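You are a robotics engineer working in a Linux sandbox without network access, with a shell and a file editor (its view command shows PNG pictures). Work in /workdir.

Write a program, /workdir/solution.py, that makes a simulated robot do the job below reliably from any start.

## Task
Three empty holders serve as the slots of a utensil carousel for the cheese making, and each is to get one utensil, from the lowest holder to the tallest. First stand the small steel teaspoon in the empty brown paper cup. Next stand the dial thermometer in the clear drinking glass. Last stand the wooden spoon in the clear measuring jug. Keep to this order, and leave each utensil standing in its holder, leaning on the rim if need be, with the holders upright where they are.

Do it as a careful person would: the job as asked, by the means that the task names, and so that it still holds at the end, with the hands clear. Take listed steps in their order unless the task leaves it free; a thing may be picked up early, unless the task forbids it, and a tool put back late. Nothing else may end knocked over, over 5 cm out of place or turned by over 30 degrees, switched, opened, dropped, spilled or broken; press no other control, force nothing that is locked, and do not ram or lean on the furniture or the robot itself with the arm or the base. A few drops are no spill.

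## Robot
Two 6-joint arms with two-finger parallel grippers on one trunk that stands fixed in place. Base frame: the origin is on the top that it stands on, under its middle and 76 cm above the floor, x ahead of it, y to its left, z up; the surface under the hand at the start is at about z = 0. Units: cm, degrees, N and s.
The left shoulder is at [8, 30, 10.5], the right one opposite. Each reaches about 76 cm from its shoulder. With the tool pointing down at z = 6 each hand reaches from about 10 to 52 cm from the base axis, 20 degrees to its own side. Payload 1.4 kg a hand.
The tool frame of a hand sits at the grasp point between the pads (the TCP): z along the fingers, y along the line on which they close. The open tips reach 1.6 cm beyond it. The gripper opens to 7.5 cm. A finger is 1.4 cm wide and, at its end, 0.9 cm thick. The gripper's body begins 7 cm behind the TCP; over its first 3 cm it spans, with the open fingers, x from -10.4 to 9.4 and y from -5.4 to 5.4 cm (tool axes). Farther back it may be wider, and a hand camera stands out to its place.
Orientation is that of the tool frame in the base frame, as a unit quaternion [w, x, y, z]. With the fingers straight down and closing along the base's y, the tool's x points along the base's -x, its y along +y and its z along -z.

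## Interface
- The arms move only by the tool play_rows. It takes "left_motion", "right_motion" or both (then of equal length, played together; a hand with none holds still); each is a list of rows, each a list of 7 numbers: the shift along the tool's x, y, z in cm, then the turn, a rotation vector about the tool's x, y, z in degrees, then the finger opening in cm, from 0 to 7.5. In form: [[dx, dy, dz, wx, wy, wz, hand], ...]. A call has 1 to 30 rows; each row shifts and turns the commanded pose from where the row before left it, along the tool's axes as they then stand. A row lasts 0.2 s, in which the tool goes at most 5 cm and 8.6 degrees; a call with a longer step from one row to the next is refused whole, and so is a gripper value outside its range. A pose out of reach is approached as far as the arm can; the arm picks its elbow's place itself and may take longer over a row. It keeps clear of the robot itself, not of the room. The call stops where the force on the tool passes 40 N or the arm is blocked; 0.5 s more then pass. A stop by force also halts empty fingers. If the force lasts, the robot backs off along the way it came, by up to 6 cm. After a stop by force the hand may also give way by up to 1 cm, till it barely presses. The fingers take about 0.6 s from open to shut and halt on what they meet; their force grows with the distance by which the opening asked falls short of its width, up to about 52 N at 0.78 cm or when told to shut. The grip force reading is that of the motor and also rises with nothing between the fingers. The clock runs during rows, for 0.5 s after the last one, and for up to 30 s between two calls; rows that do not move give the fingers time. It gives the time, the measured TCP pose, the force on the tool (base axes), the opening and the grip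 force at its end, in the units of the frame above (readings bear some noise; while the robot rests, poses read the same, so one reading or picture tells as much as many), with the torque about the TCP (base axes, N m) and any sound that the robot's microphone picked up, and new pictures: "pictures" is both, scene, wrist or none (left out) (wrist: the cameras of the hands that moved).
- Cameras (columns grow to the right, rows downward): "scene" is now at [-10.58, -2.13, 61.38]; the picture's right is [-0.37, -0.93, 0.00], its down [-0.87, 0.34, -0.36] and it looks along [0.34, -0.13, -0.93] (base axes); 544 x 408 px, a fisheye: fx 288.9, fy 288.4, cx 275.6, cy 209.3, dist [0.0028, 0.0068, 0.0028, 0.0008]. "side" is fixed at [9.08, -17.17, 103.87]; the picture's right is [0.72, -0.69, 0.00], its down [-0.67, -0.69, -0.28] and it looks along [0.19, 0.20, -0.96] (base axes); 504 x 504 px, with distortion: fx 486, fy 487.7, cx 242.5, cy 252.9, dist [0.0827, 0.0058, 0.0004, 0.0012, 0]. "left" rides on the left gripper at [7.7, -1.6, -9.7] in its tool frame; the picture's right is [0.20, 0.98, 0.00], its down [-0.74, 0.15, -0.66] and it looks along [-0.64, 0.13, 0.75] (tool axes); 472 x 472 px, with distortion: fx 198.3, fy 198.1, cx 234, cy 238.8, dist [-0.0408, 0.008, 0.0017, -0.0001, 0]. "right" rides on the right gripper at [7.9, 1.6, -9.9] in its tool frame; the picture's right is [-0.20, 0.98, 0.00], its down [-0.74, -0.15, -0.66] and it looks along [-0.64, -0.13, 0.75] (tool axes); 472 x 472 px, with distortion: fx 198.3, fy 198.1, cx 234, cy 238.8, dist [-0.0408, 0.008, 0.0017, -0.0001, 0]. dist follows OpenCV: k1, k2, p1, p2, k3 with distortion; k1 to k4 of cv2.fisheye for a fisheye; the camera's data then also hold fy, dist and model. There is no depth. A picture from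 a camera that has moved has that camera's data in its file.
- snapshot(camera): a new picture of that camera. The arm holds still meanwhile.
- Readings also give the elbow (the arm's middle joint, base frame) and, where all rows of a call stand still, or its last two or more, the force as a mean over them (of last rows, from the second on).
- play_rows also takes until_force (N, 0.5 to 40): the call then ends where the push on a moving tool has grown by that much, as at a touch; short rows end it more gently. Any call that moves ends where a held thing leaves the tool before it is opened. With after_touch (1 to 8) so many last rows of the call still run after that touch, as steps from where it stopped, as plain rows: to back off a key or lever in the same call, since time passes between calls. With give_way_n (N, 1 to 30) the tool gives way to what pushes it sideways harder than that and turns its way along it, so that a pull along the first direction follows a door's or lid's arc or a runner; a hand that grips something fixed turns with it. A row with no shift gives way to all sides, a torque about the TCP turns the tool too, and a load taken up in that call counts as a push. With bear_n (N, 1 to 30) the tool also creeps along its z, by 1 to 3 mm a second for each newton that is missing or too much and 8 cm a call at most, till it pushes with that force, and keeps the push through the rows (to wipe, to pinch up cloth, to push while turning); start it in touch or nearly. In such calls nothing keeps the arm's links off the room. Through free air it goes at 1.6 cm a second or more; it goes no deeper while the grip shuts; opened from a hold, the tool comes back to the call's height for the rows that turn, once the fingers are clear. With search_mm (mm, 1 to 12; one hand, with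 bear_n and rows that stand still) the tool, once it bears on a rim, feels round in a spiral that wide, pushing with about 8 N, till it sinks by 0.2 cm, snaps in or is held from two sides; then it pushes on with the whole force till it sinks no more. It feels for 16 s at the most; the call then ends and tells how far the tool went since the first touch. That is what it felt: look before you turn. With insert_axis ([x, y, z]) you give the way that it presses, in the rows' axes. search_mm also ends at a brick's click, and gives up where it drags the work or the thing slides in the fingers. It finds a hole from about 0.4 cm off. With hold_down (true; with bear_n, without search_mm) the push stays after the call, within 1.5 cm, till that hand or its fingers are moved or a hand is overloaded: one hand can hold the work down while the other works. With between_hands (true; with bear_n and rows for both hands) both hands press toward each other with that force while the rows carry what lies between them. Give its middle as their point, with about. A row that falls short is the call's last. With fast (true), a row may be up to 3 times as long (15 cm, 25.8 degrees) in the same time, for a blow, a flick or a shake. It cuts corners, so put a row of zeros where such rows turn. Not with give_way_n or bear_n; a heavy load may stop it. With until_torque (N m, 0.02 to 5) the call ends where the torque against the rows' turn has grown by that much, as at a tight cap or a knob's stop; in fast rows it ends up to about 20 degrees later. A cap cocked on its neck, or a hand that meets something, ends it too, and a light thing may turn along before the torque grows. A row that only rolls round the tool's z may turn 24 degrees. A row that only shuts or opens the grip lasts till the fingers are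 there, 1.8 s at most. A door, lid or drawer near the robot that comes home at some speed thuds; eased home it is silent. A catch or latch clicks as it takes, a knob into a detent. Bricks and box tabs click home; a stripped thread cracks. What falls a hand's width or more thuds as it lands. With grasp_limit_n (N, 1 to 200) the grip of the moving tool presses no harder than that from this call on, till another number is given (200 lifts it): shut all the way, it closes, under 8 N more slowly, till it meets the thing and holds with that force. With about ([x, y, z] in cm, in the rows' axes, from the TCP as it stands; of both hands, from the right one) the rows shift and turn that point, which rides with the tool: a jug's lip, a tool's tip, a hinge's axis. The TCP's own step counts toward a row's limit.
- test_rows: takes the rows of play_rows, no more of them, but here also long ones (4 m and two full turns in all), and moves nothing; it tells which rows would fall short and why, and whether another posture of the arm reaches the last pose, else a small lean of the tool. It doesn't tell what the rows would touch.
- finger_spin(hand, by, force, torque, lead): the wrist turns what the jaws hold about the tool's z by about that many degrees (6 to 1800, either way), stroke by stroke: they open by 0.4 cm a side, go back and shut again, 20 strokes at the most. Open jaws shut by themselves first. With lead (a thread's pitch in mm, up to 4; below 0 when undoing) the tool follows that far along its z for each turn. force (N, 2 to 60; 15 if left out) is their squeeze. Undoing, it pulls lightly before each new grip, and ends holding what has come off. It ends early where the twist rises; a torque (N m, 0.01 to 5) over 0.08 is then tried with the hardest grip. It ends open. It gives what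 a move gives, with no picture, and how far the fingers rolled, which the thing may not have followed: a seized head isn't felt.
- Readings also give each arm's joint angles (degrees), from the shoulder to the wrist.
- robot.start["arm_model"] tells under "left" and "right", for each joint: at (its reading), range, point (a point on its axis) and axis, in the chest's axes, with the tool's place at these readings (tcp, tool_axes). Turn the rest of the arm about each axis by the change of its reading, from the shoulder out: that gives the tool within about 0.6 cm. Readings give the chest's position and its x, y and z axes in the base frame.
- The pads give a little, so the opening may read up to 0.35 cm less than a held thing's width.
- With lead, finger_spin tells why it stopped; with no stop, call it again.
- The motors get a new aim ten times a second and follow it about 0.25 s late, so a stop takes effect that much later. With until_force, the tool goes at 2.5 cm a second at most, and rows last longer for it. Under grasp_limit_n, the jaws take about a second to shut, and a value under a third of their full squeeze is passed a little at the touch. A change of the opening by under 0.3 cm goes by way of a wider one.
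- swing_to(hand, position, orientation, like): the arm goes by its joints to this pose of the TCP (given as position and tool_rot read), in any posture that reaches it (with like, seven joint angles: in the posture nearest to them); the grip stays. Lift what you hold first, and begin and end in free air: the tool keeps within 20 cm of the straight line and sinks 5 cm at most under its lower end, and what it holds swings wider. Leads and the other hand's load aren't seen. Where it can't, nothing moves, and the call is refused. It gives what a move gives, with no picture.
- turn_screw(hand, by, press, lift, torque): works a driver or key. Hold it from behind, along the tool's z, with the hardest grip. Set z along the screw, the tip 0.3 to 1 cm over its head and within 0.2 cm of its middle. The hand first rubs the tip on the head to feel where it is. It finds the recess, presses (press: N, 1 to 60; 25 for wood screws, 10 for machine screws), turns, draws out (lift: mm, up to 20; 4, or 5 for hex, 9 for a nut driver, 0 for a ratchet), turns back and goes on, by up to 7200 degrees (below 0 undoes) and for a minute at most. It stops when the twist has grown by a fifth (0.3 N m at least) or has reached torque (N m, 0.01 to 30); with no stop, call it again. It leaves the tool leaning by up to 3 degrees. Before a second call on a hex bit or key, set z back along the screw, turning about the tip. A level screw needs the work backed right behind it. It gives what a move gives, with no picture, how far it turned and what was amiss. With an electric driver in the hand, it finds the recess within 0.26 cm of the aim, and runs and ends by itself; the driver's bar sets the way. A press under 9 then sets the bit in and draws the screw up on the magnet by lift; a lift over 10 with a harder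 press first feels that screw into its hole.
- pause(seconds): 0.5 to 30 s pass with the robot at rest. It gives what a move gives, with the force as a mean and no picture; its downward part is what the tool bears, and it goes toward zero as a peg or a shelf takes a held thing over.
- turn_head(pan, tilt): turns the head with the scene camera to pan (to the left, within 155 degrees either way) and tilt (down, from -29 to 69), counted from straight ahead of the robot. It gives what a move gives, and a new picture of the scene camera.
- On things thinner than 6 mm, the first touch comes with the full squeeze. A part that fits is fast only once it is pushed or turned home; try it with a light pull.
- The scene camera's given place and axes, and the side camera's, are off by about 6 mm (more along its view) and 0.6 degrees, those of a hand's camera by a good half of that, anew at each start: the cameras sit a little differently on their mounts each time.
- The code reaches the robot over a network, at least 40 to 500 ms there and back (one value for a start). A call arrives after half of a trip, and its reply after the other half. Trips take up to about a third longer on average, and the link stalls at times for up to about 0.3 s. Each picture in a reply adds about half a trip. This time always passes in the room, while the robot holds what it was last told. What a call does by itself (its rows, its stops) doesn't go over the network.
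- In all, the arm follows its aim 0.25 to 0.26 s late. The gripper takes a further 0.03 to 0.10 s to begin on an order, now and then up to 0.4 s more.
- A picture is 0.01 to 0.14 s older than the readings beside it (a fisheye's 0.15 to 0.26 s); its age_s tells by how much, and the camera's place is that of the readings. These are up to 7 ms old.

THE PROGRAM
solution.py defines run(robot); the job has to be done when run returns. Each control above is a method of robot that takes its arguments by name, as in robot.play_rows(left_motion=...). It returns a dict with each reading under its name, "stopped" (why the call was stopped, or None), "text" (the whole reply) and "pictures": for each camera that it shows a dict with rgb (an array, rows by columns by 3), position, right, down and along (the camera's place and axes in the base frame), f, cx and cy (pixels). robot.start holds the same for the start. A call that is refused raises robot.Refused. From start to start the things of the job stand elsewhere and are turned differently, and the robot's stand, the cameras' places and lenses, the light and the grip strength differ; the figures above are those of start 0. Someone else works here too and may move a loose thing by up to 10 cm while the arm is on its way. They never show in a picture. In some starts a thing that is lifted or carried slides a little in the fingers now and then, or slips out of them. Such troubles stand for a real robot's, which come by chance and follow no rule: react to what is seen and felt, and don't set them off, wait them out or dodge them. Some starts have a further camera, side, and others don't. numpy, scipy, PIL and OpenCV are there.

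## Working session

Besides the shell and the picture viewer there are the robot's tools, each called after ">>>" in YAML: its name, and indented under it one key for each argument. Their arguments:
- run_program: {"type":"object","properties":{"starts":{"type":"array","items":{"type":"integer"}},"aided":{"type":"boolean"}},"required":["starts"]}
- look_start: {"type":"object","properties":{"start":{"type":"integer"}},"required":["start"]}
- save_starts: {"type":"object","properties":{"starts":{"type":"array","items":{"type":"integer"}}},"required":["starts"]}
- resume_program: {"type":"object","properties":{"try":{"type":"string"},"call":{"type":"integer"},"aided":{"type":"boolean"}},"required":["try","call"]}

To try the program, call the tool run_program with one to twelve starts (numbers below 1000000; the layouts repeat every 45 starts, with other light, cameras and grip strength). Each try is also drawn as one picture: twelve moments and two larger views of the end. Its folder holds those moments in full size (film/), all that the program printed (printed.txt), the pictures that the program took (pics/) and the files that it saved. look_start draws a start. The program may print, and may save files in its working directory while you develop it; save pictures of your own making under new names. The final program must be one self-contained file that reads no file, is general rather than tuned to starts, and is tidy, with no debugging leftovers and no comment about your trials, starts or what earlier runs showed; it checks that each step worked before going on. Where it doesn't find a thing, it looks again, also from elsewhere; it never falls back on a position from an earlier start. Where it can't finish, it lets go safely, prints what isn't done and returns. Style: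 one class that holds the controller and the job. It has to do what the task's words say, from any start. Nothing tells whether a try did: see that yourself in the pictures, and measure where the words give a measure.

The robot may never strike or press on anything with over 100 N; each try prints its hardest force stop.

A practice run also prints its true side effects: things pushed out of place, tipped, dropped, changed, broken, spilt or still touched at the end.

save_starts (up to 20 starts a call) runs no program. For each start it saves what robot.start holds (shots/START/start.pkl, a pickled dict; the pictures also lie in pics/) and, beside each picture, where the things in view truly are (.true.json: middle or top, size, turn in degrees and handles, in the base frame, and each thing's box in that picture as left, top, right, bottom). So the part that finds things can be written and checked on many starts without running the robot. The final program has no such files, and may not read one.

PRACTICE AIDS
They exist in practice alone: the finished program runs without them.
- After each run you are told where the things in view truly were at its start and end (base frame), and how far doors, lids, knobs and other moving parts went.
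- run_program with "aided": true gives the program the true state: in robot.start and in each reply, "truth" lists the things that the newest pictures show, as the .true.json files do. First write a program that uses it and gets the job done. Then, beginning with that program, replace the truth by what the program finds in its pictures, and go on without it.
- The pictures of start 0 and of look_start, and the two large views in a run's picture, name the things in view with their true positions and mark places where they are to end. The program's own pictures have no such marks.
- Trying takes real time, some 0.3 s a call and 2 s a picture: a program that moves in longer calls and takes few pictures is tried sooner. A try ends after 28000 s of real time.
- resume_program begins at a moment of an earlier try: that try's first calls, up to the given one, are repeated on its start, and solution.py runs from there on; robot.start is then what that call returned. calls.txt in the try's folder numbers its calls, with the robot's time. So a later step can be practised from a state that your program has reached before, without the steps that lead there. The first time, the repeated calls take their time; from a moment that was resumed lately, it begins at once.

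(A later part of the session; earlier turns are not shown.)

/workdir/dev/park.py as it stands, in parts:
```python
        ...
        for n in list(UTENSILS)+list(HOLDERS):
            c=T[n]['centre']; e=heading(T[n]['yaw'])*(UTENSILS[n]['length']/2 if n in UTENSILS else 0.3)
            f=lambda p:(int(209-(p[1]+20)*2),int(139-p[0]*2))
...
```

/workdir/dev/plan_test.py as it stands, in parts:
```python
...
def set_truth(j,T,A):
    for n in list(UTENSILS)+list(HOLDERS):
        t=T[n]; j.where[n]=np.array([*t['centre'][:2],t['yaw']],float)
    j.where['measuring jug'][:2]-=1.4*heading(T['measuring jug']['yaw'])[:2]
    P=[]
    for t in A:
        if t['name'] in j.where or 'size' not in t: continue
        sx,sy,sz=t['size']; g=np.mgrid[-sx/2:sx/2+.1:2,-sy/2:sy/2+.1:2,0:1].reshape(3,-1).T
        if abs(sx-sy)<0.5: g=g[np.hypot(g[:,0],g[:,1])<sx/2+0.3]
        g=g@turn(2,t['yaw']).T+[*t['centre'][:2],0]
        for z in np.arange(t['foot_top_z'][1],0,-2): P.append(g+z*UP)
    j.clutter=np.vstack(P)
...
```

```bash
cd /workdir; for s in 0 3; do sed -e "s/stopped in row.*//; s/'foot_top_z'/ft/; s/'centre'/c/" runs/007_start$s/printed.txt | grep -v "^STOP $" | awk '/^wooden spoon/{exit}1' | cut -c1-190; echo; done
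```

```text
teaspoon right 1.3544972944431284 [-12.    0.   -1.2] 20.0 -0.9396926207859084 None
hover 19.7 [  7.3 -14.1   5.8] [ 88.2 -33.9 143.2  53.4  10.3  30.2] 3.44 [1.0, 1.1, 1.3] {c: [10.0, -9.9, 0.7], 'yaw': 56.0, 'tilt': 0, ft: [0.0, 1.4]}
  above [ 0.  -0.2  1.1] [-1.8, -0.1, 1.9]
  touch [ 0.  -0.1  0.4] [-0.8, -2.1, 2.2] 
gripped 24.4 [  7.3 -14.1   2.1] [ 88.4 -31.3 150.4  44.2  10.7  30.9] 0.75 [-1.0, -1.5, 0.1] {c: [10.4, -10.1, 0.7], 'yaw': 58.0, 'tilt': 1, ft: [0.0, 1.5]}
     predicted mid [ 10.1 -10.    0.9] yaw 55.9 pitch 0.2 err [ 0.3 -0.1 -0.2]
lifted 26.7 [  7.3 -14.1   5.7] [ 88.6 -33.8 143.4  53.2  10.6  30.8] 0.75 [0.4, 0.8, -2.1] {c: [10.3, -10.1, 4.2], 'yaw': 58.0, 'tilt': 0, ft: [3.5, 5.0]}
     predicted mid [10.  -9.9  4.5] yaw 56.1 pitch -0.2 err [ 0.3 -0.2 -0.3]
over 37.7 [ 33.6 -19.6  21. ] [ 49.   -6.3 106.6  75.6  39.9 -96.4] 0.75 [1.1, 1.2, 1.1] {c: [32.5, -18.5, 16.4], 'yaw': 150.0, 'tilt': 63, ft: [9.8, 23.0]}
     predicted mid [ 32.5 -18.8  16.1] yaw 144.1 pitch 60.0 err [-0.   0.3  0.3]
in 41.8 [ 32.6 -18.9  12.4] [ 51.7  -3.6 123.9  58.1  39.9 -93. ] 0.75 [0.7, -0.1, 0.8] {c: [31.6, -17.9, 7.8], 'yaw': 150.0, 'tilt': 63, ft: [1.2, 14.4]}
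     predicted mid [ 31.5 -18.1   7.5] yaw 144.6 pitch 59.9 err [0.1 0.2 0.3]
released 44.6 [ 32.7 -18.9  12.2] [ 51.7  -3.6 124.1  57.7  39.8 -93. ] 4.55 [-0.1, 0.1, -0.2] {c: [31.1, -17.9, 5.8], 'yaw': 147.0, 'tilt': 42, ft: [0.6, 10.9]}
clear 55.5 [ 31.3 -33.8  44.6] [ -8.7 -48.2 110.3  18.3  -0.3   0.1] 4.55 [0.7, 0.5, -1.5] {c: [31.1, -17.9, 5.8], 'yaw': 147.0, 'tilt': 42, ft: [0.6, 10.9]}
dial thermometer left 0.012031563563838428 [-17.3   0.   -1.1] 0.0 1.0 None
hover 65.6 [31.4 10.2  5.6] [-43.9  18.1  99.3  62.4   0.2  50.7] 3.44 [-2.8, 2.1, -0.8] {c: [31.9, 15.3, 0.6], 'yaw': 85.0, 'tilt': 0, ft: [0.0, 1.2]}
  above [-0. -0.  1.] [-0.2, -0.2, 1.4]
  touch [-0.1  0.   0.2] [-0.2, 0.5, -0.5] 
gripped 70.5 [31.5 10.3  1.8] [-43.8  20.8 104.7  54.5   0.1  51.3] 0.24 [-2.2, 2.7, -0.2] {c: [31.4, 15.3, 0.6], 'yaw': 87.0, 'tilt': 0, ft: [0.0, 1.2]}
     predicted mid [31.9 15.3  0.7] yaw 84.9 pitch 0.0 err [-0.5 -0.  -0.1]
lifted 72.8 [31.5 10.2  5.4] [-44.   18.3  99.6  62.   -0.1  51.4] 0.24 [0.6, 0.5, -2.0] {c: [31.5, 15.3, 4.1], 'yaw': 87.0, 'tilt': 0, ft: [3.5, 4.8]}
     predicted mid [31.9 15.2  4.3] yaw 84.6 pitch -0.0 err [-0.4  0.1 -0.2]
over 84.1 [ 45.9 -12.1  30. ] [-38.3  25.9  63.1  18.5  32.4   9.4] 0.24 [2.1, 0.3, 1.5] {c: [45.3, -11.7, 24.8], 'yaw': 114.0, 'tilt': 74, ft: [12.8, 36.8]}
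     predicted mid [ 45.9 -11.9  24.8] yaw 108.5 pitch 75.3 err [-0.6  0.2 -0. ]
in 89.3 [ 45.8 -12.   18.8] [-38.3  24.6  90.8  -8.4  32.2   9.1] 0.24 [-0.4, -0.2, 1.1] {c: [45.1, -11.5, 13.6], 'yaw': 114.0, 'tilt': 75, ft: [1.6, 25.7]}
     predicted mid [ 45.7 -11.8  13.6] yaw 109.0 pitch 75.6 err [-0.6  0.3 -0. ]
released 92.1 [ 45.9 -12.   18.9] [-38.2  24.6  91.   -9.1  32.3   8.9] 4.55 [0.7, -0.4, 1.7] {c: [48.3, -28.4, 1.4], 'yaw': -174.0, 'tilt': 176, ft: [0.0, 2.7]}
clear 99.3 [31.6 33.8 45.1] [ 10.  -47.5 109.7  17.3   2.6  -0.1] 4.55 [0.1, -1.1, -0.5] {c: [48.3, -28.4, 1.4], 'yaw': -174.0, 'tilt': 176, ft: [0.0, 2.7]}

teaspoon right 1.0820001850481136 [-12.    0.   -1.2] 20.0 -0.9396926207859084 None
hover 20.7 [ 23.3 -12.2   6. ] [ 42.5  -8.1 126.1  52.1 -17.8 -60.9] 3.39 [1.5, 1.1, 1.4] {c: [21.8, -7.5, 0.7], 'yaw': 105.0, 'tilt': 0, ft: [0.0, 1.4]}
  above [-0.   0.2  1. ] [0.7, -1.2, 1.2]
  touch [-0.  -0.   0.4] [-2.9, -1.2, 2.8] 
gripped 25.6 [ 23.1 -12.2   2.2] [ 43.   -5.3 132.8  42.7 -17.5 -60.5] 0.77 [0.8, 0.4, 0.7] {c: [21.6, -7.5, 0.7], 'yaw': 104.0, 'tilt': 7, ft: [-0.2, 1.6]}
     predicted mid [21.8 -7.4  0.9] yaw 105.1 pitch 0.1 err [-0.2 -0.1 -0.2]
lifted 27.8 [ 23.1 -12.4   5.7] [ 42.7  -8.4 127.2  51.5 -17.5 -60.7] 0.77 [0.5, 0.8, -1.9] {c: [21.5, -7.6, 4.1], 'yaw': 105.0, 'tilt': 7, ft: [3.2, 5.1]}
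     predicted mid [21.8 -7.6  4.4] yaw 104.8 pitch 0.1 err [-0.3 -0.  -0.3]
over 42.2 [ 36.  -15.1  20.9] [  1.9   1.5  99.2  73.1 -39.4 100.1] 0.77 [-2.9, 0.2, -1.1] {c: [35.7, -17.1, 15.5], 'yaw': -100.0, 'tilt': 62, ft: [9.0, 22.0]}
     predicted mid [ 35.9 -16.5  16. ] yaw -96.0 pitch 59.8 err [-0.2 -0.6 -0.5]
in 46.3 [ 36.  -16.5  12.2] [ -0.9   3.8 116.7  55.3 -39.6  97.1] 0.77 [-0.8, 1.0, 1.3] {c: [35.7, -18.7, 7.0], 'yaw': -99.0, 'tilt': 59, ft: [0.7, 13.4]}
     predicted mid [ 35.8 -17.9   7.3] yaw -96.8 pitch 59.8 err [-0.1 -0.8 -0.3]
released 49.1 [ 36.  -16.4  12.2] [ -0.8   3.9 116.5  55.3 -39.6  97.1] 4.5 [-1.0, 1.0, -1.1] {c: [35.8, -18.3, 5.7], 'yaw': -99.0, 'tilt': 41, ft: [0.6, 10.9]}
clear 59.4 [ 31.3 -33.8  44.6] [-10.4 -48.1 110.   18.6  -2.6   0.9] 4.5 [-0.2, 0.3, -1.8] {c: [35.8, -18.3, 5.7], 'yaw': -99.0, 'tilt': 41, ft: [0.6, 10.9]}
dial thermometer left 1.3286649433912876 [-18.    0.   -1.2] 29.999999999999996 -0.8660254037844387 None
hover 69.3 [38.5  5.5  5.7] [-31.7  21.2  95.7  46.4  25.   54.4] 3.4 [-2.2, 0.6, -0.5] {c: [38.5, -0.4, 0.6], 'yaw': -90.0, 'tilt': 0, ft: [0.0, 1.2]}
  above [ 0.  -0.   1.1] [0.5, 0.2, 1.2]
  touch [-0.  -0.1  0.3] [-2.3, 2.0, 0.6] 
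gripped 74.3 [38.5  5.3  2. ] [-31.8  23.6 101.2  38.3  25.3  54.4] 0.25 [-1.9, 1.6, 0.2] {c: [38.7, -0.4, 0.6], 'yaw': -91.0, 'tilt': 0, ft: [0.0, 1.2]}
     predicted mid [38.5 -0.5  0.7] yaw -89.9 pitch -0.1 err [ 0.2  0.1 -0.1]
lifted 76.5 [38.5  5.4  5.5] [-31.7  21.3  96.1  45.7  25.3  54.4] 0.25 [0.1, -0.3, -2.1] {c: [38.7, -0.4, 4.1], 'yaw': -91.0, 'tilt': 0, ft: [3.5, 4.7]}
     predicted mid [38.5 -0.4  4.3] yaw -89.9 pitch -0.1 err [ 0.2 -0.  -0.2]
over 86.5 [47.1  2.5 30.2] [-51.5  27.5  56.   64.5 -47.6 106. ] 0.25 [-1.7, 3.0, -3.9] {c: [47.9, 0.5, 25.2], 'yaw': -85.0, 'tilt': 83, ft: [12.8, 37.6]}
     predicted mid [48.5  1.  24.7] yaw -83.8 pitch 69.0 err [-0.6 -0.5  0.5]
in 91.8 [47.2  2.  18.8] [-51.9  26.   84.   39.4 -47.8 105.3] 0.25 [-1.9, 3.3, -0.7] {c: [48.1, 0.2, 13.8], 'yaw': -87.0, 'tilt': 82, ft: [1.3, 26.2]}
     predicted mid [48.5  0.5 13.3] yaw -85.1 pitch 69.6 err [-0.4 -0.3  0.5]
released 94.7 [47.2  1.9 18.9] [-52.   26.2  83.8  39.4 -48.3 105. ] 4.58 [-2.3, 3.7, -0.2] {c: [48.6, 1.6, 12.0], 'yaw': -91.0, 'tilt': 86, ft: [1.4, 22.7]}
clear 105.7 [31.1 33.9 44.7] [  9.8 -48.6 110.6  17.9   1.4  -0.1] 4.58 [0.7, -1.1, 0.0] {c: [48.6, 1.6, 12.0], 'yaw': -91.0, 'tilt': 86, ft: [1.4, 22.7]}
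```

```bash
cd /workdir/dev; wc -l *.py; cat p_head.py p_kin.py p_model.py
```

```text
   11 common.py
   34 feas.py
   23 geo.py
   17 kin.py
   33 mock.py
  120 p_aided.py
    2 p_head.py
  238 p_job.py
   58 p_kin.py
  107 p_model.py
   23 park.py
   29 plan_test.py
   31 pnp.py
   16 sheet.py
   22 v1.py
   15 v2.py
   17 v3.py
  796 total
from scipy.spatial import cKDTree
from scipy.spatial.transform import Slerp
import numpy as np
from scipy.spatial.transform import Rotation

UP = np.array([0.0, 0.0, 1.0])
HANDS = ("left", "right")
FOOT = {"left": np.array([6.0, 30.0, 0.0]), "right": np.array([6.0, -30.0, 0.0])}
SENSE = {"left": np.array([-1, 1, 1, 1, -1, -1]), "right": np.ones(6)}
LIMITS = np.array([[-146, 146], [-86, 116], [20, 172], [-86, 86], [-78, 78], [-116, 116]])
SHOULDER = np.array([2.0, 10.5])
UPPER_ARM, FOREARM, FOREARM_SKEW, WRIST = 26.4, 25.22, -13.76, 7.4
WRIST_TO_TCP = np.array([4.4, 0.0, 16.63])


def turn(axis, degrees):
    """Rotation matrices about a coordinate axis (0, 1 or 2)."""
    angle = np.radians(np.asarray(degrees, float))
    i, j = (axis + 1) % 3, (axis + 2) % 3
    matrix = np.zeros(angle.shape + (3, 3))
    matrix[..., axis, axis] = 1
    matrix[..., i, i] = matrix[..., j, j] = np.cos(angle)
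    matrix[..., j, i] = np.sin(angle)
    matrix[..., i, j] = -np.sin(angle)
    return matrix


def heading(degrees):
    return turn(2, degrees)[..., 0]


def forward(hand, q):
    """Joint centres from the shoulder to the TCP, the wrist's frame and the tool's frame."""
    q = np.asarray(q, float)
    plane = turn(2, q[..., 0])
    upper = plane @ turn(1, q[..., 1])
    fore = plane @ turn(1, q[..., 1] + q[..., 2] + FOREARM_SKEW)
    wrist = plane @ turn(1, q[..., 1] + q[..., 2] + q[..., 3])
    tool = wrist @ turn(0, q[..., 4]) @ turn(2, q[..., 5])
    steps = [FOOT[hand] + SHOULDER[0] * plane[..., 0] + SHOULDER[1] * UP, UPPER_ARM * upper[..., 2],
             FOREARM * fore[..., 2], WRIST * wrist[..., 2], tool @ WRIST_TO_TCP]
    return np.cumsum(steps, axis=0), wrist, tool


def inverse(hand, position, tool):
    """Joint angles for tool poses, and how many degrees they keep from the nearest limit."""
    centre = position - tool @ WRIST_TO_TCP - FOOT[hand]
    yaw = np.degrees(np.arctan2(centre[..., 1], centre[..., 0]))
    local = turn(2, -yaw) @ tool
    pitch = (np.arctan2(local[..., 0, 2], local[..., 2, 2]) + np.pi / 4) % (2 * np.pi) - np.pi / 4
    swing = -np.arcsin(np.clip(local[..., 1, 2], -1, 1))
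    roll = np.arctan2(local[..., 1, 0], local[..., 1, 1])
    out = np.hypot(centre[..., 0], centre[..., 1]) - WRIST * np.sin(pitch) - SHOULDER[0]
    up = centre[..., 2] - WRIST * np.cos(pitch) - SHOULDER[1]
    cosine = (out ** 2 + up ** 2 - UPPER_ARM ** 2 - FOREARM ** 2) / (2 * UPPER_ARM * FOREARM)
    bend = np.arccos(np.clip(cosine, -1, 1))
    lift = np.arctan2(out, up) - np.arctan2(FOREARM * np.sin(bend), UPPER_ARM + FOREARM * np.cos(bend))
    elbow = bend - np.radians(FOREARM_SKEW)
    q = np.stack([yaw, *np.degrees([lift, elbow, pitch - lift - elbow, swing, roll])], -1)
    return q, np.minimum(q - LIMITS[:, 0], LIMITS[:, 1] - q).min(-1)


# Utensils run from the working end (which goes into the holder) to the top end.
# outline: (distance from the working end, half width); grips: (distance, cost of choosing it).
UTENSILS = {
    "teaspoon": dict(
        length=14.0, thickness=0.8, lean=(30, 38), opening=3.4,
        outline=[(0, 0.3), (0.7, 1.0), (2.2, 1.45), (3.8, 1.1), (4.7, 0.3), (14, 0.5)],
        grips=[(11.5, 0.0), (9.5, 1.5), (7.0, 3.0)]),
    "dial thermometer": dict(
        length=24.5, thickness=0.45, lean=(14, 21), opening=3.4,
        outline=[(0, 0.2), (19.3, 0.25), (20.3, 1.9), (22, 2.5), (23.7, 1.9), (24.5, 0.4)],
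        grips=[(17.3, 0.0), (15.0, 1.5), (12.5, 3.0)]),
    "wooden spoon": dict(
        length=29.9, thickness=1.2, lean=(10, 17), opening=4.0,
        outline=[(0, 0.4), (1.2, 1.7), (4, 2.4), (6.8, 1.7), (8.6, 0.6), (29.9, 0.6)],
        grips=[(23.5, 0.0), (26.0, 0.5), (20.5, 0.5), (16.0, 1.5), (12.5, 2.0)]),
}
# Holders are cones; floor is the height of the inner bottom.
HOLDERS = {
    "paper cup": dict(height=8.0, rim=5.5, foot=4.5, floor=1.0),
    "drinking glass": dict(height=11.2, rim=4.6, foot=3.3, floor=1.5),
    "measuring jug": dict(height=14.5, rim=5.9, foot=4.3, floor=0.7),
}
STEPS = [("teaspoon", "paper cup"), ("dial thermometer", "drinking glass"), ("wooden spoon", "measuring jug")]
LYING_HEIGHT = 0.5
FINGER = np.array([[0, 0.4, 1.0, 0.6], [0, 0.6, -0.3, 0.9], [-0.6, 0.9, -1.9, 1.4], [-1, 1.5, -4, 1.9],
                   [-3.7, 1.3, -3.8, 1.6], [-6, 1.2, -5.1, 1.6], [-8.6, 1.0, -5.9, 1.6]])
PALM = np.array([[x, y, -7.7, 2.5] for x in (-8, -4.6, -1.2) for y in (-2.6, 2.6)] + [[-4.4, 0, -12, 3.3]])
CAMERA = np.array([[8.3, 1.7, -10.5, 2.1], [4.8, 1.0, -11.3, 1.2], [1.5, 0.5, -12, 1.3]])
TIP_BALLS = 6


def unit(vector):
    return vector / np.linalg.norm(vector, axis=-1, keepdims=True)


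def utensil_frame(direction, roll=0.0):
    """Axes of a utensil: x towards its working end, z through its underside."""
    across = unit(np.cross(direction, UP))
    return np.stack([direction, across, np.cross(direction, across)], -1) @ turn(0, roll)


def utensil_balls(name, step=1.2):
    """Balls (x, y, z, radius) that cover a utensil in its own frame, the working end at the origin."""
    spec = UTENSILS[name]
    along = np.linspace(0.3, spec["length"] - 0.3, int(spec["length"] / step) + 1)
    half = np.interp(along, *np.transpose(spec["outline"]))
    radius = np.minimum(half, 0.7)
    return np.array([[-a, side * (h - r), 0, r] for a, h, r in zip(along, half, radius)
                     for side in ((-1, 1) if h > r else (0,))])


def grip_of(distance, tilt, side):
    """The tool's place and axes in the utensil's frame; side says which way the tool's x points."""
    axes = turn(1, tilt) @ turn(2, 0 if side > 0 else 180)
    reach = (1.6 + 0.7 * abs(np.tan(np.radians(tilt)))) - LYING_HEIGHT / np.cos(np.radians(tilt))
    return np.array([-distance, 0, 0]) - reach * axes[:, 2], axes


def hand_balls(hand, opening):
    """Balls that cover the gripper in the tool's frame, the fingertips first."""
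    finger = FINGER + [0, opening / 2, 0, 0]
    both = np.stack([finger, finger * [1, -1, 1, 1]], 1).reshape(-1, 4)
    return np.vstack([both, PALM, CAMERA * [1, SENSE[hand][0], 1, 1]])


def arm_balls(hand, q, carried):
    """Centres and radii of the balls carried in the tool's frame, followed by those of the arm's links."""
    (shoulder, elbow, knuckle, wrist, tcp), wrist_axes, tool = forward(hand, q)
    crook = elbow + 6.0 * unit(np.cross(knuckle - elbow, wrist_axes[..., 1])) + 0.06 * (knuckle - elbow)
    links = [(wrist, 4.0), (wrist - 5.5 * wrist_axes[..., 0], 4.2), (knuckle, 4.7)]
    links += [(crook + part * (knuckle - crook), 4.5) for part in (0.75, 0.5, 0.25)] + [(crook, 5.0), (elbow, 5.5)]
    links += [(shoulder + part * (elbow - shoulder), 4.3) for part in (0.75, 0.5, 0.25)]
    centres = np.concatenate([tcp[..., None, :] + carried[:, :3] @ np.swapaxes(tool, -1, -2),
                              np.stack([centre for centre, _ in links], -2)], -2)
    return centres, np.r_[carried[:, 3], [radius for _, radius in links]]


def cone_points(centre, foot, rim, height, step=0.8):
    """Points on the wall of an upright cone."""
    ring = heading(np.linspace(0, 360, int(2 * np.pi * rim / step), endpoint=False))
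    rise = np.linspace(0, 1, int(height / step) + 2)[:, None, None]
    return (np.r_[centre[:2], 0] + (foot + (rim - foot) * rise) * ring + height * rise * UP).reshape(-1, 3)


def ball_points(centres, radii):
    """Points on the surfaces of balls."""
    directions = unit(np.array([d for d in np.ndindex(3, 3, 3) if d != (1, 1, 1)]) - 1.0)
    return (centres[:, None] + radii[:, None, None] * directions).reshape(-1, 3)


def jug_handle(centre, yaw):
    """Points along the jug's handle, which reaches out at the top and hangs down."""
    out, height = np.transpose([(6, 13), (7.5, 13.2), (9, 13), (10, 12), (10.2, 10), (10.2, 8), (10.2, 6), (10.2, 4.5)])
    return np.r_[centre[:2], 0] + out[:, None] * heading(yaw) + height[:, None] * UP


def stand_points():
    """Points on the head's mast and on the feet of both arms."""
    origin = np.zeros(2)
    points = [cone_points(origin, 2.6, 2.6, 70, 1.5), cone_points(origin, 5.5, 4, 6),
              ball_points(np.array([[-7.0, 0, 63]]), np.array([11.0]))]
    plate = np.mgrid[-3.6:3.7:1.2, -10:10.1:1.25, 1.5:1.6].reshape(3, -1).T
    for foot in FOOT.values():
        points += [foot + plate, cone_points(foot, 4.2, 5.5, 14, 1.2)]
    return np.vstack(points)
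```

```bash
cd /workdir/dev; cat p_job.py
```

```text
PARK = np.array([8.0, -48, 110, 18, 0, 0])
PICK_TILTS = {1: (20, 10, 0, -12, -24), -1: (30, 20, 10, 0, -12)}
PICK_HOVER = 4.0
SELF_LINKS = 7


class Trouble(Exception):
    pass


class Job:
    def __init__(self, robot):
        self.robot = robot
        self.now = robot.start
        self.random = np.random.default_rng(0)
        self.opening = {hand: 7.5 for hand in HANDS}
        self.where = {}
        self.standing = {}
        self.held = None
        self.clutter = np.zeros((0, 3))
        self.stand = stand_points()

    # Readings

    def joints(self, hand):
        reading = np.array(self.now[hand + "_joint angles"])[[0, 1, 3, 4, 5, 6]]
        return (reading - [0, 0, 0, 0, 90, 0]) * SENSE[hand]

    def pose(self, hand):
        w, x, y, z = self.now[hand + "_tool_rot"]
        return np.array(self.now[hand + "_position"], float), Rotation.from_quat([x, y, z, w]).as_matrix()

    # Room

    def lying(self, name, place=None):
        """The working end and the axes of a utensil that lies on the table."""
        place = self.where[name] if place is None else place
        direction = heading(place[..., 2])
        middle = place * [1, 1, 0] + LYING_HEIGHT * UP
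        return middle + UTENSILS[name]["length"] / 2 * direction, utensil_frame(direction)

    def obstacles(self, hand, without=None):
        """A search tree over points on everything that this hand has to keep clear of."""
        points = [self.stand, self.clutter]
        for name, place in self.where.items():
            if name in HOLDERS:
                spec = HOLDERS[name]
                points.append(cone_points(place, spec["foot"], spec["rim"], spec["height"]))
                if name == "measuring jug":
                    points.append(ball_points(jug_handle(place, place[2]), np.full(8, 1.1)))
            elif name != without:
                end, axes = self.standing[name] if name in self.standing else self.lying(name)
                balls = utensil_balls(name)
                points.append(ball_points(end + balls[:, :3] @ axes.T, balls[:, 3]))
        other = HANDS[1 - HANDS.index(hand)]
        points.append(ball_points(*arm_balls(other, self.joints(other), hand_balls(other, self.opening[other]))))
        return cKDTree(np.vstack(points))

    @staticmethod
    def gaps(hand, q, carried, tree, grounded=()):
        """The free space round each ball of the arm; the grounded balls may touch the table."""
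        centres, radii = arm_balls(hand, q, carried)
        gaps = np.minimum(tree.query(centres, distance_upper_bound=11)[0], 11) - radii
        gaps[..., -2:] = 9
        height = centres[..., 2] - radii
        height[..., list(grounded)] = 9
        count = len(carried)
        apart = np.linalg.norm(centres[..., :count, None, :] - centres[..., None, -SELF_LINKS:, :], axis=-1)
        gaps[..., :count] = np.minimum(gaps[..., :count], (apart - radii[-SELF_LINKS:]).min(-1) - radii[:count])
        return np.minimum(gaps, height)

    @staticmethod
    def carried_balls(hand, opening, name=None, grip=None):
        balls = hand_balls(hand, opening)
        if name is None:
            return balls
        offset, axes = grip
        held = utensil_balls(name, 2.0)
        return np.vstack([balls, np.c_[(held[:, :3] - offset) @ axes, held[:, 3]]])

    # Choice of grips and poses

    def rate(self, hand, poses, carried, tree, grounded=(), wanted=3.0):
        """The cost of each candidate, given as a list of (positions, axes) that it has to pass."""
        solved = [inverse(hand, *pose) for pose in poses]
        spare = np.min([margin for _, margin in solved], 0)
        cost = np.where(spare > 1.5, (np.maximum(10 - spare, 0) / 6) ** 2, np.inf)
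        gap = np.full(cost.shape + (len(carried),), 9.0)
        for q, _ in solved:
            live = np.isfinite(cost)
            gaps = self.gaps(hand, q[live], carried, tree, grounded)
            gap[live] = np.minimum(gap[live], gaps[:, :len(carried)])
            cost[live] += np.where(gaps.min(-1) > 0.2, np.maximum(3 - gaps[:, len(carried):].min(-1), 0) ** 2 / len(poses), np.inf)
        return cost + (np.maximum(wanted - gap, 0) ** 2).max(-1)

    def rate_picks(self, hand, name, grip, places, tree):
        end, axes = self.lying(name, places)
        position, tool = end + axes @ grip[0], axes @ grip[1]
        carried = hand_balls(hand, UTENSILS[name]["opening"])
        wanted = np.where(np.arange(len(carried)) < TIP_BALLS, 1.8, 3.0)
        poses = [(position + lift * UP, tool) for lift in (0, PICK_HOVER)]
        return self.rate(hand, poses, carried, tree, range(TIP_BALLS + 4), wanted)

    def insertions(self, name, holder):
        """Candidates for setting a utensil in: its axes, and its working end over the rim and on the floor."""
        spec, centre = HOLDERS[holder], self.where[holder] * [1, 1, 0]
        lean, azimuth, roll = np.reshape(np.meshgrid(UTENSILS[name]["lean"], np.arange(0, 360, 12.0),
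                                                     (0, -20, 20, -45, 45, -70, 70, -100, 100)), (3, -1))
        slope = np.tan(np.radians(lean))
        shift = np.maximum(((spec["height"] - spec["floor"]) * slope - spec["rim"] + spec["foot"] - 0.6) / 2, 0)
        axes = utensil_frame(unit(slope[:, None] * heading(azimuth) - UP), roll)
        over = np.broadcast_to(centre + (spec["height"] + 2.0) * UP, (len(lean), 3))
        return axes, over, centre + shift[:, None] * heading(azimuth) + (spec["floor"] + 0.3) * UP, (roll / 70) ** 2

    def best_insertion(self, hand, name, holder, grip, tree):
        axes, over, floor, cost = self.insertions(name, holder)
        carried = self.carried_balls(hand, 1.5, name, grip)
        wanted = np.where(np.arange(len(carried)) < len(hand_balls(hand, 0)), 3.0, 2.0)
        poses = [(end + axes @ grip[0], axes @ grip[1]) for end in (floor, (floor + over) / 2, over)]
        cost = cost + self.rate(hand, poses, carried, tree, (), wanted)
        best = np.argmin(cost)
        return cost[best], [(position[best], tool[best]) for position, tool in poses]

    def choose(self, name, holder):
        """The hand and grip for a utensil, and a place to lay it down first where no grip leads into the holder."""
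        spec = UTENSILS[name]
        trees = {hand: self.obstacles(hand, name) for hand in HANDS}
        options = [(hand, grip_of(distance, tilt, side), cost + (min(tilt, 0) / 20) ** 2)
                   for hand in HANDS for distance, cost in spec["grips"] for side in (1, -1) for tilt in PICK_TILTS[side]]
        here = self.where[name][None]
        pick = np.array([self.rate_picks(hand, name, grip, here, trees[hand])[0] for hand, grip, _ in options])
        setting = np.array([cost + self.best_insertion(hand, name, holder, grip, trees[hand])[0] for hand, grip, cost in options])
        best = np.argmin(pick + setting)
        choice = pick[best] + setting[best], options[best], None
        if choice[0] > setting.min() + pick.min() + 3.0:
            places = np.mgrid[12:45:4, -60:61:5, 0:360:30].reshape(3, -1).T.astype(float)
            end, axes = self.lying(name, places)
            balls = utensil_balls(name, 2.0)
            room = (trees["left"].query(end[:, None] + balls[:, :3] @ np.swapaxes(axes, 1, 2))[0] - balls[:, 3]).min(1)
            places, room = places[room > 2.5], room[room > 2.5]
            useful = (setting < setting.min() + 1.5) | (pick < pick.min() + 1.5)
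            there = np.array([self.rate_picks(hand, name, grip, places, trees[hand]) if use else np.full(len(places), np.inf)
                              for (hand, grip, _), use in zip(options, useful)])
            first = (pick + [0.3 * cost for _, _, cost in options])[:, None] + there
            total = first.min(0) + (there + setting[:, None]).min(0) + 0.2 * np.maximum(6 - room, 0) + 3.0
            total += 0.01 * np.linalg.norm(places[:, :2] - here[:, :2], axis=1)
            best = np.argmin(total)
            if total[best] < choice[0]:
                choice = total[best], options[np.argmin(first[:, best])], places[best]
        self.debug = (pick.min(), setting.min(), (pick + setting).min())
        return choice

    # Paths

    def route(self, hand, goal, carried, tree):
        """A joint path from the present posture to the goal that keeps clear of the room."""
        ends = np.array([self.joints(hand), goal])
        end_centres = arm_balls(hand, ends, carried)[0]
        end_gaps = self.gaps(hand, ends, carried, tree) - 0.3

        def line(a, b):
            return np.linspace(a, b, int(np.abs(b - a).max() / 2) + 2)

        def clear(a, b):
            q = line(a, b)
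            gone = np.linalg.norm(arm_balls(hand, q, carried)[0][:, None] - end_centres, axis=-1)
            needed = np.minimum((np.minimum(end_gaps, 3) + 0.2 * gone).min(1), 4.0)
            wrist = forward(hand, q)[0][3] - FOOT[hand]
            return (self.gaps(hand, q, carried, tree) >= needed).all() and ((wrist * heading(q[:, 0])).sum(1) > 6).all()

        if clear(*ends):
            return line(*ends)
        low = np.maximum(ends.min(0) - [25, 45, 35, 45, 35, 45], LIMITS[:, 0] + 3)
        high = np.minimum(ends.max(0) + [25, 25, 35, 35, 35, 45], LIMITS[:, 1] - 3)
        branches = [[[ends[0]]], [[ends[1]]]]
        for attempt in range(3000):
            mine, theirs = branches[attempt % 2], branches[1 - attempt % 2]
            aim = self.random.uniform(low, high)
            near = min(mine, key=lambda path: np.linalg.norm(path[-1] - aim))
            step = near[-1] + (aim - near[-1]) * min(1, self.random.uniform(8, 50) / np.linalg.norm(aim - near[-1]))
            if clear(near[-1], step):
                mine.append(near + [step])
                meet = min(theirs, key=lambda path: np.linalg.norm(path[-1] - step))
                if clear(step, meet[-1]):
                    path = mine[-1] + meet[::-1]
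                    break
        else:
            raise Trouble("no clear way")
        path = path[::-1] if attempt % 2 else path
        path = np.vstack([line(a, b)[:-1] for a, b in zip(path, path[1:])] + [ends[1:]])
        for _ in range(60):
            i, j = np.sort(self.random.integers(len(path), size=2))
            if j - i > 3 and clear(path[i], path[j]):
                path = np.vstack([path[:i], line(path[i], path[j]), path[j + 1:]])
        return path

    # Motion

    def rows_along(self, hand, positions, tools, stride):
        """Rows that lead from the present pose through densely spaced poses, easing in and out."""
        here, axes = self.pose(hand)
        positions, tools = np.vstack([here, positions]), Rotation.from_matrix(np.vstack([axes[None], tools]))
        steps = np.maximum(np.linalg.norm(np.diff(positions, axis=0), axis=1),
                           np.degrees((tools[:-1].inv() * tools[1:]).magnitude()) / 1.72)
        along = np.r_[0, np.cumsum(steps + 1e-6)]
        count = int(np.ceil(along[-1] / stride)) + 1
        pace = np.minimum(np.minimum(np.arange(count), np.arange(count)[::-1]) + 1, 2)
        marks = np.minimum(np.r_[0, np.cumsum(pace)] / pace.sum() * along[-1], along[-1])
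        positions = np.stack([np.interp(marks, along, column) for column in positions.T], 1)
        tools = Slerp(along, tools)(marks)
        shifts = tools[:-1].inv().apply(np.diff(positions, axis=0))
        turns = (tools[:-1].inv() * tools[1:]).as_rotvec(degrees=True)
        return np.c_[shifts, turns, np.full(count, self.opening[hand])]

    def play(self, hand, rows, **options):
        for first in range(0, len(rows), 30):
            self.now = self.robot.play_rows(**{hand + "_motion": np.asarray(rows[first:first + 30]).tolist()}, **options)
            if self.now["stopped"]:
                print('STOP', self.now["stopped"])
                break
        return self.now["stopped"]

    def slide(self, hand, position, tool, stride=1.5, **options):
        """Move the tool in a straight line."""
        return self.play(hand, self.rows_along(hand, position[None], tool[None], stride), **options)

    def travel(self, hand, goal, stride=4.0):
        """Move the arm to a posture along a planned path."""
        name, grip = self.held if self.held else (None, None)
        carried = self.carried_balls(hand, self.now[hand + "_grip_width"], name, grip)
        centres, _, tools = forward(hand, self.route(hand, goal, carried, self.obstacles(hand, name)))
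        return self.play(hand, self.rows_along(hand, centres[-1][1:], tools[1:], stride))

    def set_fingers(self, hand, opening, **options):
        self.opening[hand] = opening
        return self.play(hand, [[0, 0, 0, 0, 0, 0, opening]], **options)
```

```bash
cd /workdir/dev; cat p_aided.py; cat common.py geo.py sheet.py mock.py plan_test.py
```

```text
    def true(self, name):
        for t in self.now.get("truth", []):
            if t["name"] == name:
                return t

    def snap(self, tag, hand=None, name=None):
        self.play(hand, [[0, 0, 0, 0, 0, 0, self.opening[hand]]], pictures="both")
        rec = dict(tag=tag, scene=self.now, hand=hand, name=name, held=self.held)
        t = self.true(name)
        self.log.append(rec)
        if hand:
            p, R = self.pose(hand)
            print(tag, self.now["clock"], p, self.joints(hand), self.now[hand + "_grip_width"], self.now[hand + "_contact_force"], t and {k: t[k] for k in ("centre", "yaw", "tilt", "foot_top_z")})
            if self.held and t:
                off, ax = self.held[1]
                F = R @ ax.T; end = p - F @ off; mid = end - F[:, 0] * UTENSILS[name]["length"] / 2
                print("     predicted mid", mid, "yaw", np.degrees(np.arctan2(F[1, 0], F[0, 0])).round(1), "pitch", np.degrees(np.arcsin(-F[2, 0])).round(1), "err", np.array(t["centre"]) - mid)

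    def play(self, hand, rows, **options):
        n = 30 if options else 6
        for first in range(0, len(rows), n):
            self.now = self.robot.play_rows(**{hand + "_motion": np.asarray(rows[first:first + n]).tolist()}, **options)
            for t in self.now.get("truth", []):
                old = self.seen.get(t["name"])
                if old is not None and t["name"] not in ("dough scraper", "ricotta basket", "egg", "colander") and np.linalg.norm(np.array(old) - t["centre"]) > 0.5 and t["name"] != self.current:
                    print("MOVED", self.now["clock"], t["name"], old, t["centre"], hand, self.pose(hand)[0])
                self.seen[t["name"]] = t["centre"]
            if self.now["stopped"]:
                print("STOP", self.now["stopped"])
                break
        return self.now["stopped"]

    def read_truth(self):
        P = []
        for t in self.now["truth"]:
            n = t["name"]
            if n in UTENSILS or n in HOLDERS:
                self.where[n] = np.array([*t["centre"][:2], t["yaw"]], float)
                if n == "measuring jug":
                    self.where[n][:2] -= 1.4 * heading(t["yaw"])[:2]
            elif "size" in t:
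                sx, sy, sz = t["size"]; g = np.mgrid[-sx/2:sx/2+.1:2, -sy/2:sy/2+.1:2, 0:1].reshape(3, -1).T
                if abs(sx - sy) < 0.5: g = g[np.hypot(g[:, 0], g[:, 1]) < sx / 2 + 0.3]
                g = g @ turn(2, t["yaw"]).T + [*t["centre"][:2], 0]
                for z in np.arange(t["foot_top_z"][1], 0, -2): P.append(g + z * UP)
        if not len(self.clutter):
            self.clutter = np.vstack(P)

    def park(self, hand):
        self.travel(hand, PARK * [-SENSE[hand][0], 1, 1, 1, 1, 1])

    def touch(self, hand, position, tool):
        self.slide(hand, position + 1.0 * UP, tool)
        print("  above", self.pose(hand)[0] - position, self.now[hand + "_contact_force"])
        stop = self.slide(hand, position - 1.5 * UP, tool, stride=0.3, until_force=7)
        print("  touch", self.pose(hand)[0] - position, self.now[hand + "_contact_force"], stop)

    def do(self):
        self.log = []; self.seen = {}; self.current = None
        self.read_truth()
        for hand in HANDS:
            self.park(hand)
        self.now = self.robot.turn_head(pan=0, tilt=55)
        self.log.append(dict(tag="survey", scene=self.now))
        self.read_truth()
        for name, holder in STEPS:
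            while True:
                cost, (hand, grip, _), place = self.choose(name, holder)
                print(name, hand, cost, grip[0], np.degrees(np.arcsin(grip[1][0, 2])), grip[1][0, 0], place)
                other = HANDS[1 - HANDS.index(hand)]
                end, axes = self.lying(name)
                position, tool = end + axes @ grip[0], axes @ grip[1]
                self.opening[hand] = UTENSILS[name]["opening"]
                self.travel(hand, inverse(hand, position + PICK_HOVER * UP, tool)[0])
                self.snap("hover", hand, name)
                self.current = name
                self.touch(hand, position, tool)
                self.set_fingers(hand, 0.0)
                self.held = name, grip
                self.snap("gripped", hand, name)
                self.slide(hand, position + PICK_HOVER * UP, tool)
                self.snap("lifted", hand, name)
                if place is None:
                    break
                end, axes = self.lying(name, place)
                position, tool = end + axes @ grip[0], axes @ grip[1]
                self.travel(hand, inverse(hand, position + PICK_HOVER * UP, tool)[0], 3.0)
                self.touch(hand, position, tool)
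                self.set_fingers(hand, UTENSILS[name]["opening"])
                self.held = None
                self.where[name] = place
                self.slide(hand, position + PICK_HOVER * UP, tool)
                self.snap("laid", hand, name)
                self.park(hand)
            cost, (floor, middle, over) = self.best_insertion(hand, name, holder, grip, self.obstacles(hand, name))
            self.travel(hand, inverse(hand, *over)[0], 3.0)
            self.slide(hand, *over)
            self.snap("over", hand, name)
            self.slide(hand, *floor, stride=1.0)
            self.snap("in", hand, name)
            self.set_fingers(hand, 1.8)
            self.set_fingers(hand, 4.5)
            self.held = None
            self.snap("released", hand, name)
            axes = floor[1] @ grip[1].T
            self.standing[name] = (floor[0] - axes @ grip[0], axes)
            self.slide(hand, floor[0] - 4 * floor[1][:, 2] + 1.0 * UP, floor[1])
            self.park(hand)
            self.snap("clear", hand, name)


def run(robot):
    import pickle
    np.set_printoptions(precision=1, suppress=True, linewidth=200)
    job = Job(robot)
    try:
        job.do()
    finally:
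        pickle.dump(job.log, open("log.pkl", "wb"))
import pickle, json, glob, os, numpy as np
def load(s):
    d=pickle.load(open(f'/workdir/shots/{s}/start.pkl','rb'))
    T={}
    allt=[]
    for f in sorted(glob.glob(f'/workdir/shots/{s}/pics/*.true.json')):
        for t in json.load(open(f))['things']:
            if not any(t['name']==u['name'] and t['centre']==u['centre'] for u in allt):
                allt.append(t)
            T.setdefault(t['name'],t)
    return d,T,allt
import numpy as np, cv2
from scipy.spatial.transform import Rotation as Rot
def project(pic,P):
    P=np.asarray(P,float)
    d=P-pic['position']
    x=d@pic['right']; y=d@pic['down']; z=d@pic['along']
    k=pic['dist']
    if pic['model']=='fisheye':
        r=np.hypot(x,y)+1e-9; t=np.arctan2(r,z); t2=t*t
        s=t*(1+t2*(k[0]+t2*(k[1]+t2*(k[2]+t2*k[3]))))/r
        u,v=x*s,y*s
    else:
        z=np.maximum(z,1e-3)
        a,b=x/z,y/z; r2=np.minimum(a*a+b*b,6)
        s=1+r2*(k[0]+r2*(k[1]+r2*k[4]))
        u=a*s+2*k[2]*a*b+k[3]*(r2+2*a*a); v=b*s+k[2]*(r2+2*b*b)+2*k[3]*a*b
    return np.stack([pic['f']*u+pic['cx'],pic['fy']*v+pic['cy']],-1)
def patch(pic,c,yaw,L,W,res,z):
    e=np.array([np.cos(yaw),np.sin(yaw),0]); n=np.array([-e[1],e[0],0])
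    a=np.arange(-L/2,L/2,res); b=np.arange(W/2,-W/2,-res)
    P=np.array([c[0],c[1],z])+a[None,:,None]*e+b[:,None,None]*n
    uv=project(pic,P).astype(np.float32)
    return cv2.remap(pic['rgb'],uv[...,0],uv[...,1],cv2.INTER_CUBIC)
import sys; sys.path.insert(0,'/workdir/dev')
from common import *
import cv2
def sheet(ims,cols,out,labels=None):
    h=max(i.shape[0] for i in ims); w=max(i.shape[1] for i in ims)
    rows=(len(ims)+cols-1)//cols
    S=np.zeros((rows*h,cols*w,3),np.uint8)
    for k,i in enumerate(ims):
        i=np.ascontiguousarray(i).copy()
        if i.ndim==2: i=np.dstack([i]*3)
        if labels: cv2.putText(i,str(labels[k]),(4,16),cv2.FONT_HERSHEY_SIMPLEX,0.55,(0,255,255),2)
        S[k//cols*h:k//cols*h+i.shape[0],k%cols*w:k%cols*w+i.shape[1]]=i
    cv2.imwrite(out,S[...,::-1])
if __name__=='__main__':
    cam=sys.argv[1]; ss=[int(a) for a in sys.argv[3:]]
    sheet([load(s)[0]['pictures'][cam]['rgb'] for s in ss],3,sys.argv[2],ss)
from common import *
import time,sys,io,contextlib
src=''.join(open(f).read() for f in ['p_head.py','p_kin.py','p_model.py','p_job.py','p_aided.py'])
exec(src)
np.set_printoptions(precision=1,suppress=True,linewidth=200)
class Mock:
    def __init__(s,n):
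        d,T,A=load(n); s.start=dict(d,truth=A); s.st=dict(s.start); s.rows=0; s.worst=99; s.jump=0
    def play_rows(s,left_motion=None,right_motion=None,**k):
        s.st=dict(s.st)
        for h,rows in(('left',left_motion),('right',right_motion)):
            if rows is None: continue
            assert len(rows)<=30
            p=np.array(s.st[h+'_position'],float); w,x,y,z=s.st[h+'_tool_rot']; R=Rotation.from_quat([x,y,z,w]).as_matrix()
            q0=inverse(h,p,R)[0]
            for r in rows:
                assert np.linalg.norm(r[:3])<=5 and np.linalg.norm(r[3:6])<=8.6,r
                p=p+R@r[:3]; R=R@Rotation.from_rotvec(r[3:6],degrees=True).as_matrix(); s.rows+=1
                q,m=inverse(h,p,R); s.worst=min(s.worst,m); s.jump=max(s.jump,np.abs(q-q0).max()); q0=q
                if k.get('until_force') and p[2]<1.5: break
            x,y,z,w=Rotation.from_matrix(R).as_quat()
            s.st[h+'_position']=p; s.st[h+'_tool_rot']=[w,x,y,z]; s.st[h+'_joint angles']=np.insert(q*SENSE[h]+[0,0,0,0,90,0],2,0); s.st[h+'_grip_width']=rows[-1][6]
        return s.st
    def snapshot(s,**k): return s.st
    turn_head=snapshot
if __name__=='__main__':
  for n in ([int(a) for a in sys.argv[1:]] or range(45)):
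    m=Mock(n); j=Job(m); t0=time.time(); f=io.StringIO(); err=''
    try:
        with contextlib.redirect_stdout(f): j.do()
    except Exception as e:
        import traceback; err=repr(e)+str([x.name+str(x.lineno) for x in traceback.extract_tb(e.__traceback__)])
    print(n,m.rows,round(m.worst,1),round(m.jump,1),round(time.time()-t0),err,flush=True)
from common import *
import time,sys
exec(open('p_head.py').read()+open('p_kin.py').read()+open('p_model.py').read()+open('p_job.py').read())
np.set_printoptions(precision=1,suppress=True,linewidth=200)
class R: pass
def set_truth(j,T,A):
    for n in list(UTENSILS)+list(HOLDERS):
        t=T[n]; j.where[n]=np.array([*t['centre'][:2],t['yaw']],float)
    j.where['measuring jug'][:2]-=1.4*heading(T['measuring jug']['yaw'])[:2]
    P=[]
    for t in A:
        if t['name'] in j.where or 'size' not in t: continue
        sx,sy,sz=t['size']; g=np.mgrid[-sx/2:sx/2+.1:2,-sy/2:sy/2+.1:2,0:1].reshape(3,-1).T
        if abs(sx-sy)<0.5: g=g[np.hypot(g[:,0],g[:,1])<sx/2+0.3]
        g=g@turn(2,t['yaw']).T+[*t['centre'][:2],0]
        for z in np.arange(t['foot_top_z'][1],0,-2): P.append(g+z*UP)
    j.clutter=np.vstack(P)
if __name__=='__main__':
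  for s in range(45):
    d,T,A=load(s); r=R(); r.start=d; j=Job(r); set_truth(j,T,A)
    for h in HANDS:
        q=PARK*[-SENSE[h][0],1,1,1,1,1]*SENSE[h]+[0,0,0,0,90,0]; d[h+'_joint angles']=np.insert(q,2,0)
    o=f'{s:2d}'
    for n,hn in STEPS:
        t0=time.time(); c,(h,g,_),pl=j.choose(n,hn)
        tilt=np.degrees(np.arcsin(g[1][0,2])); side=np.sign(g[1][0,0])
        o+=f' | {h[0]}{"+" if side>0 else "-"} d{-(g[0]+g[1][:,2]*1.3)[0]:4.1f} t{tilt:3.0f} c{c:4.1f} {np.array(j.debug)} {"" if pl is None else pl} {time.time()-t0:.1f}s'
        u=unit(np.array([-0.6,0,-1])); j.standing[n]=(j.where[hn]*[1,1,0]+[-2.5,0,1.2],utensil_frame(u))
    print(o,flush=True)
```

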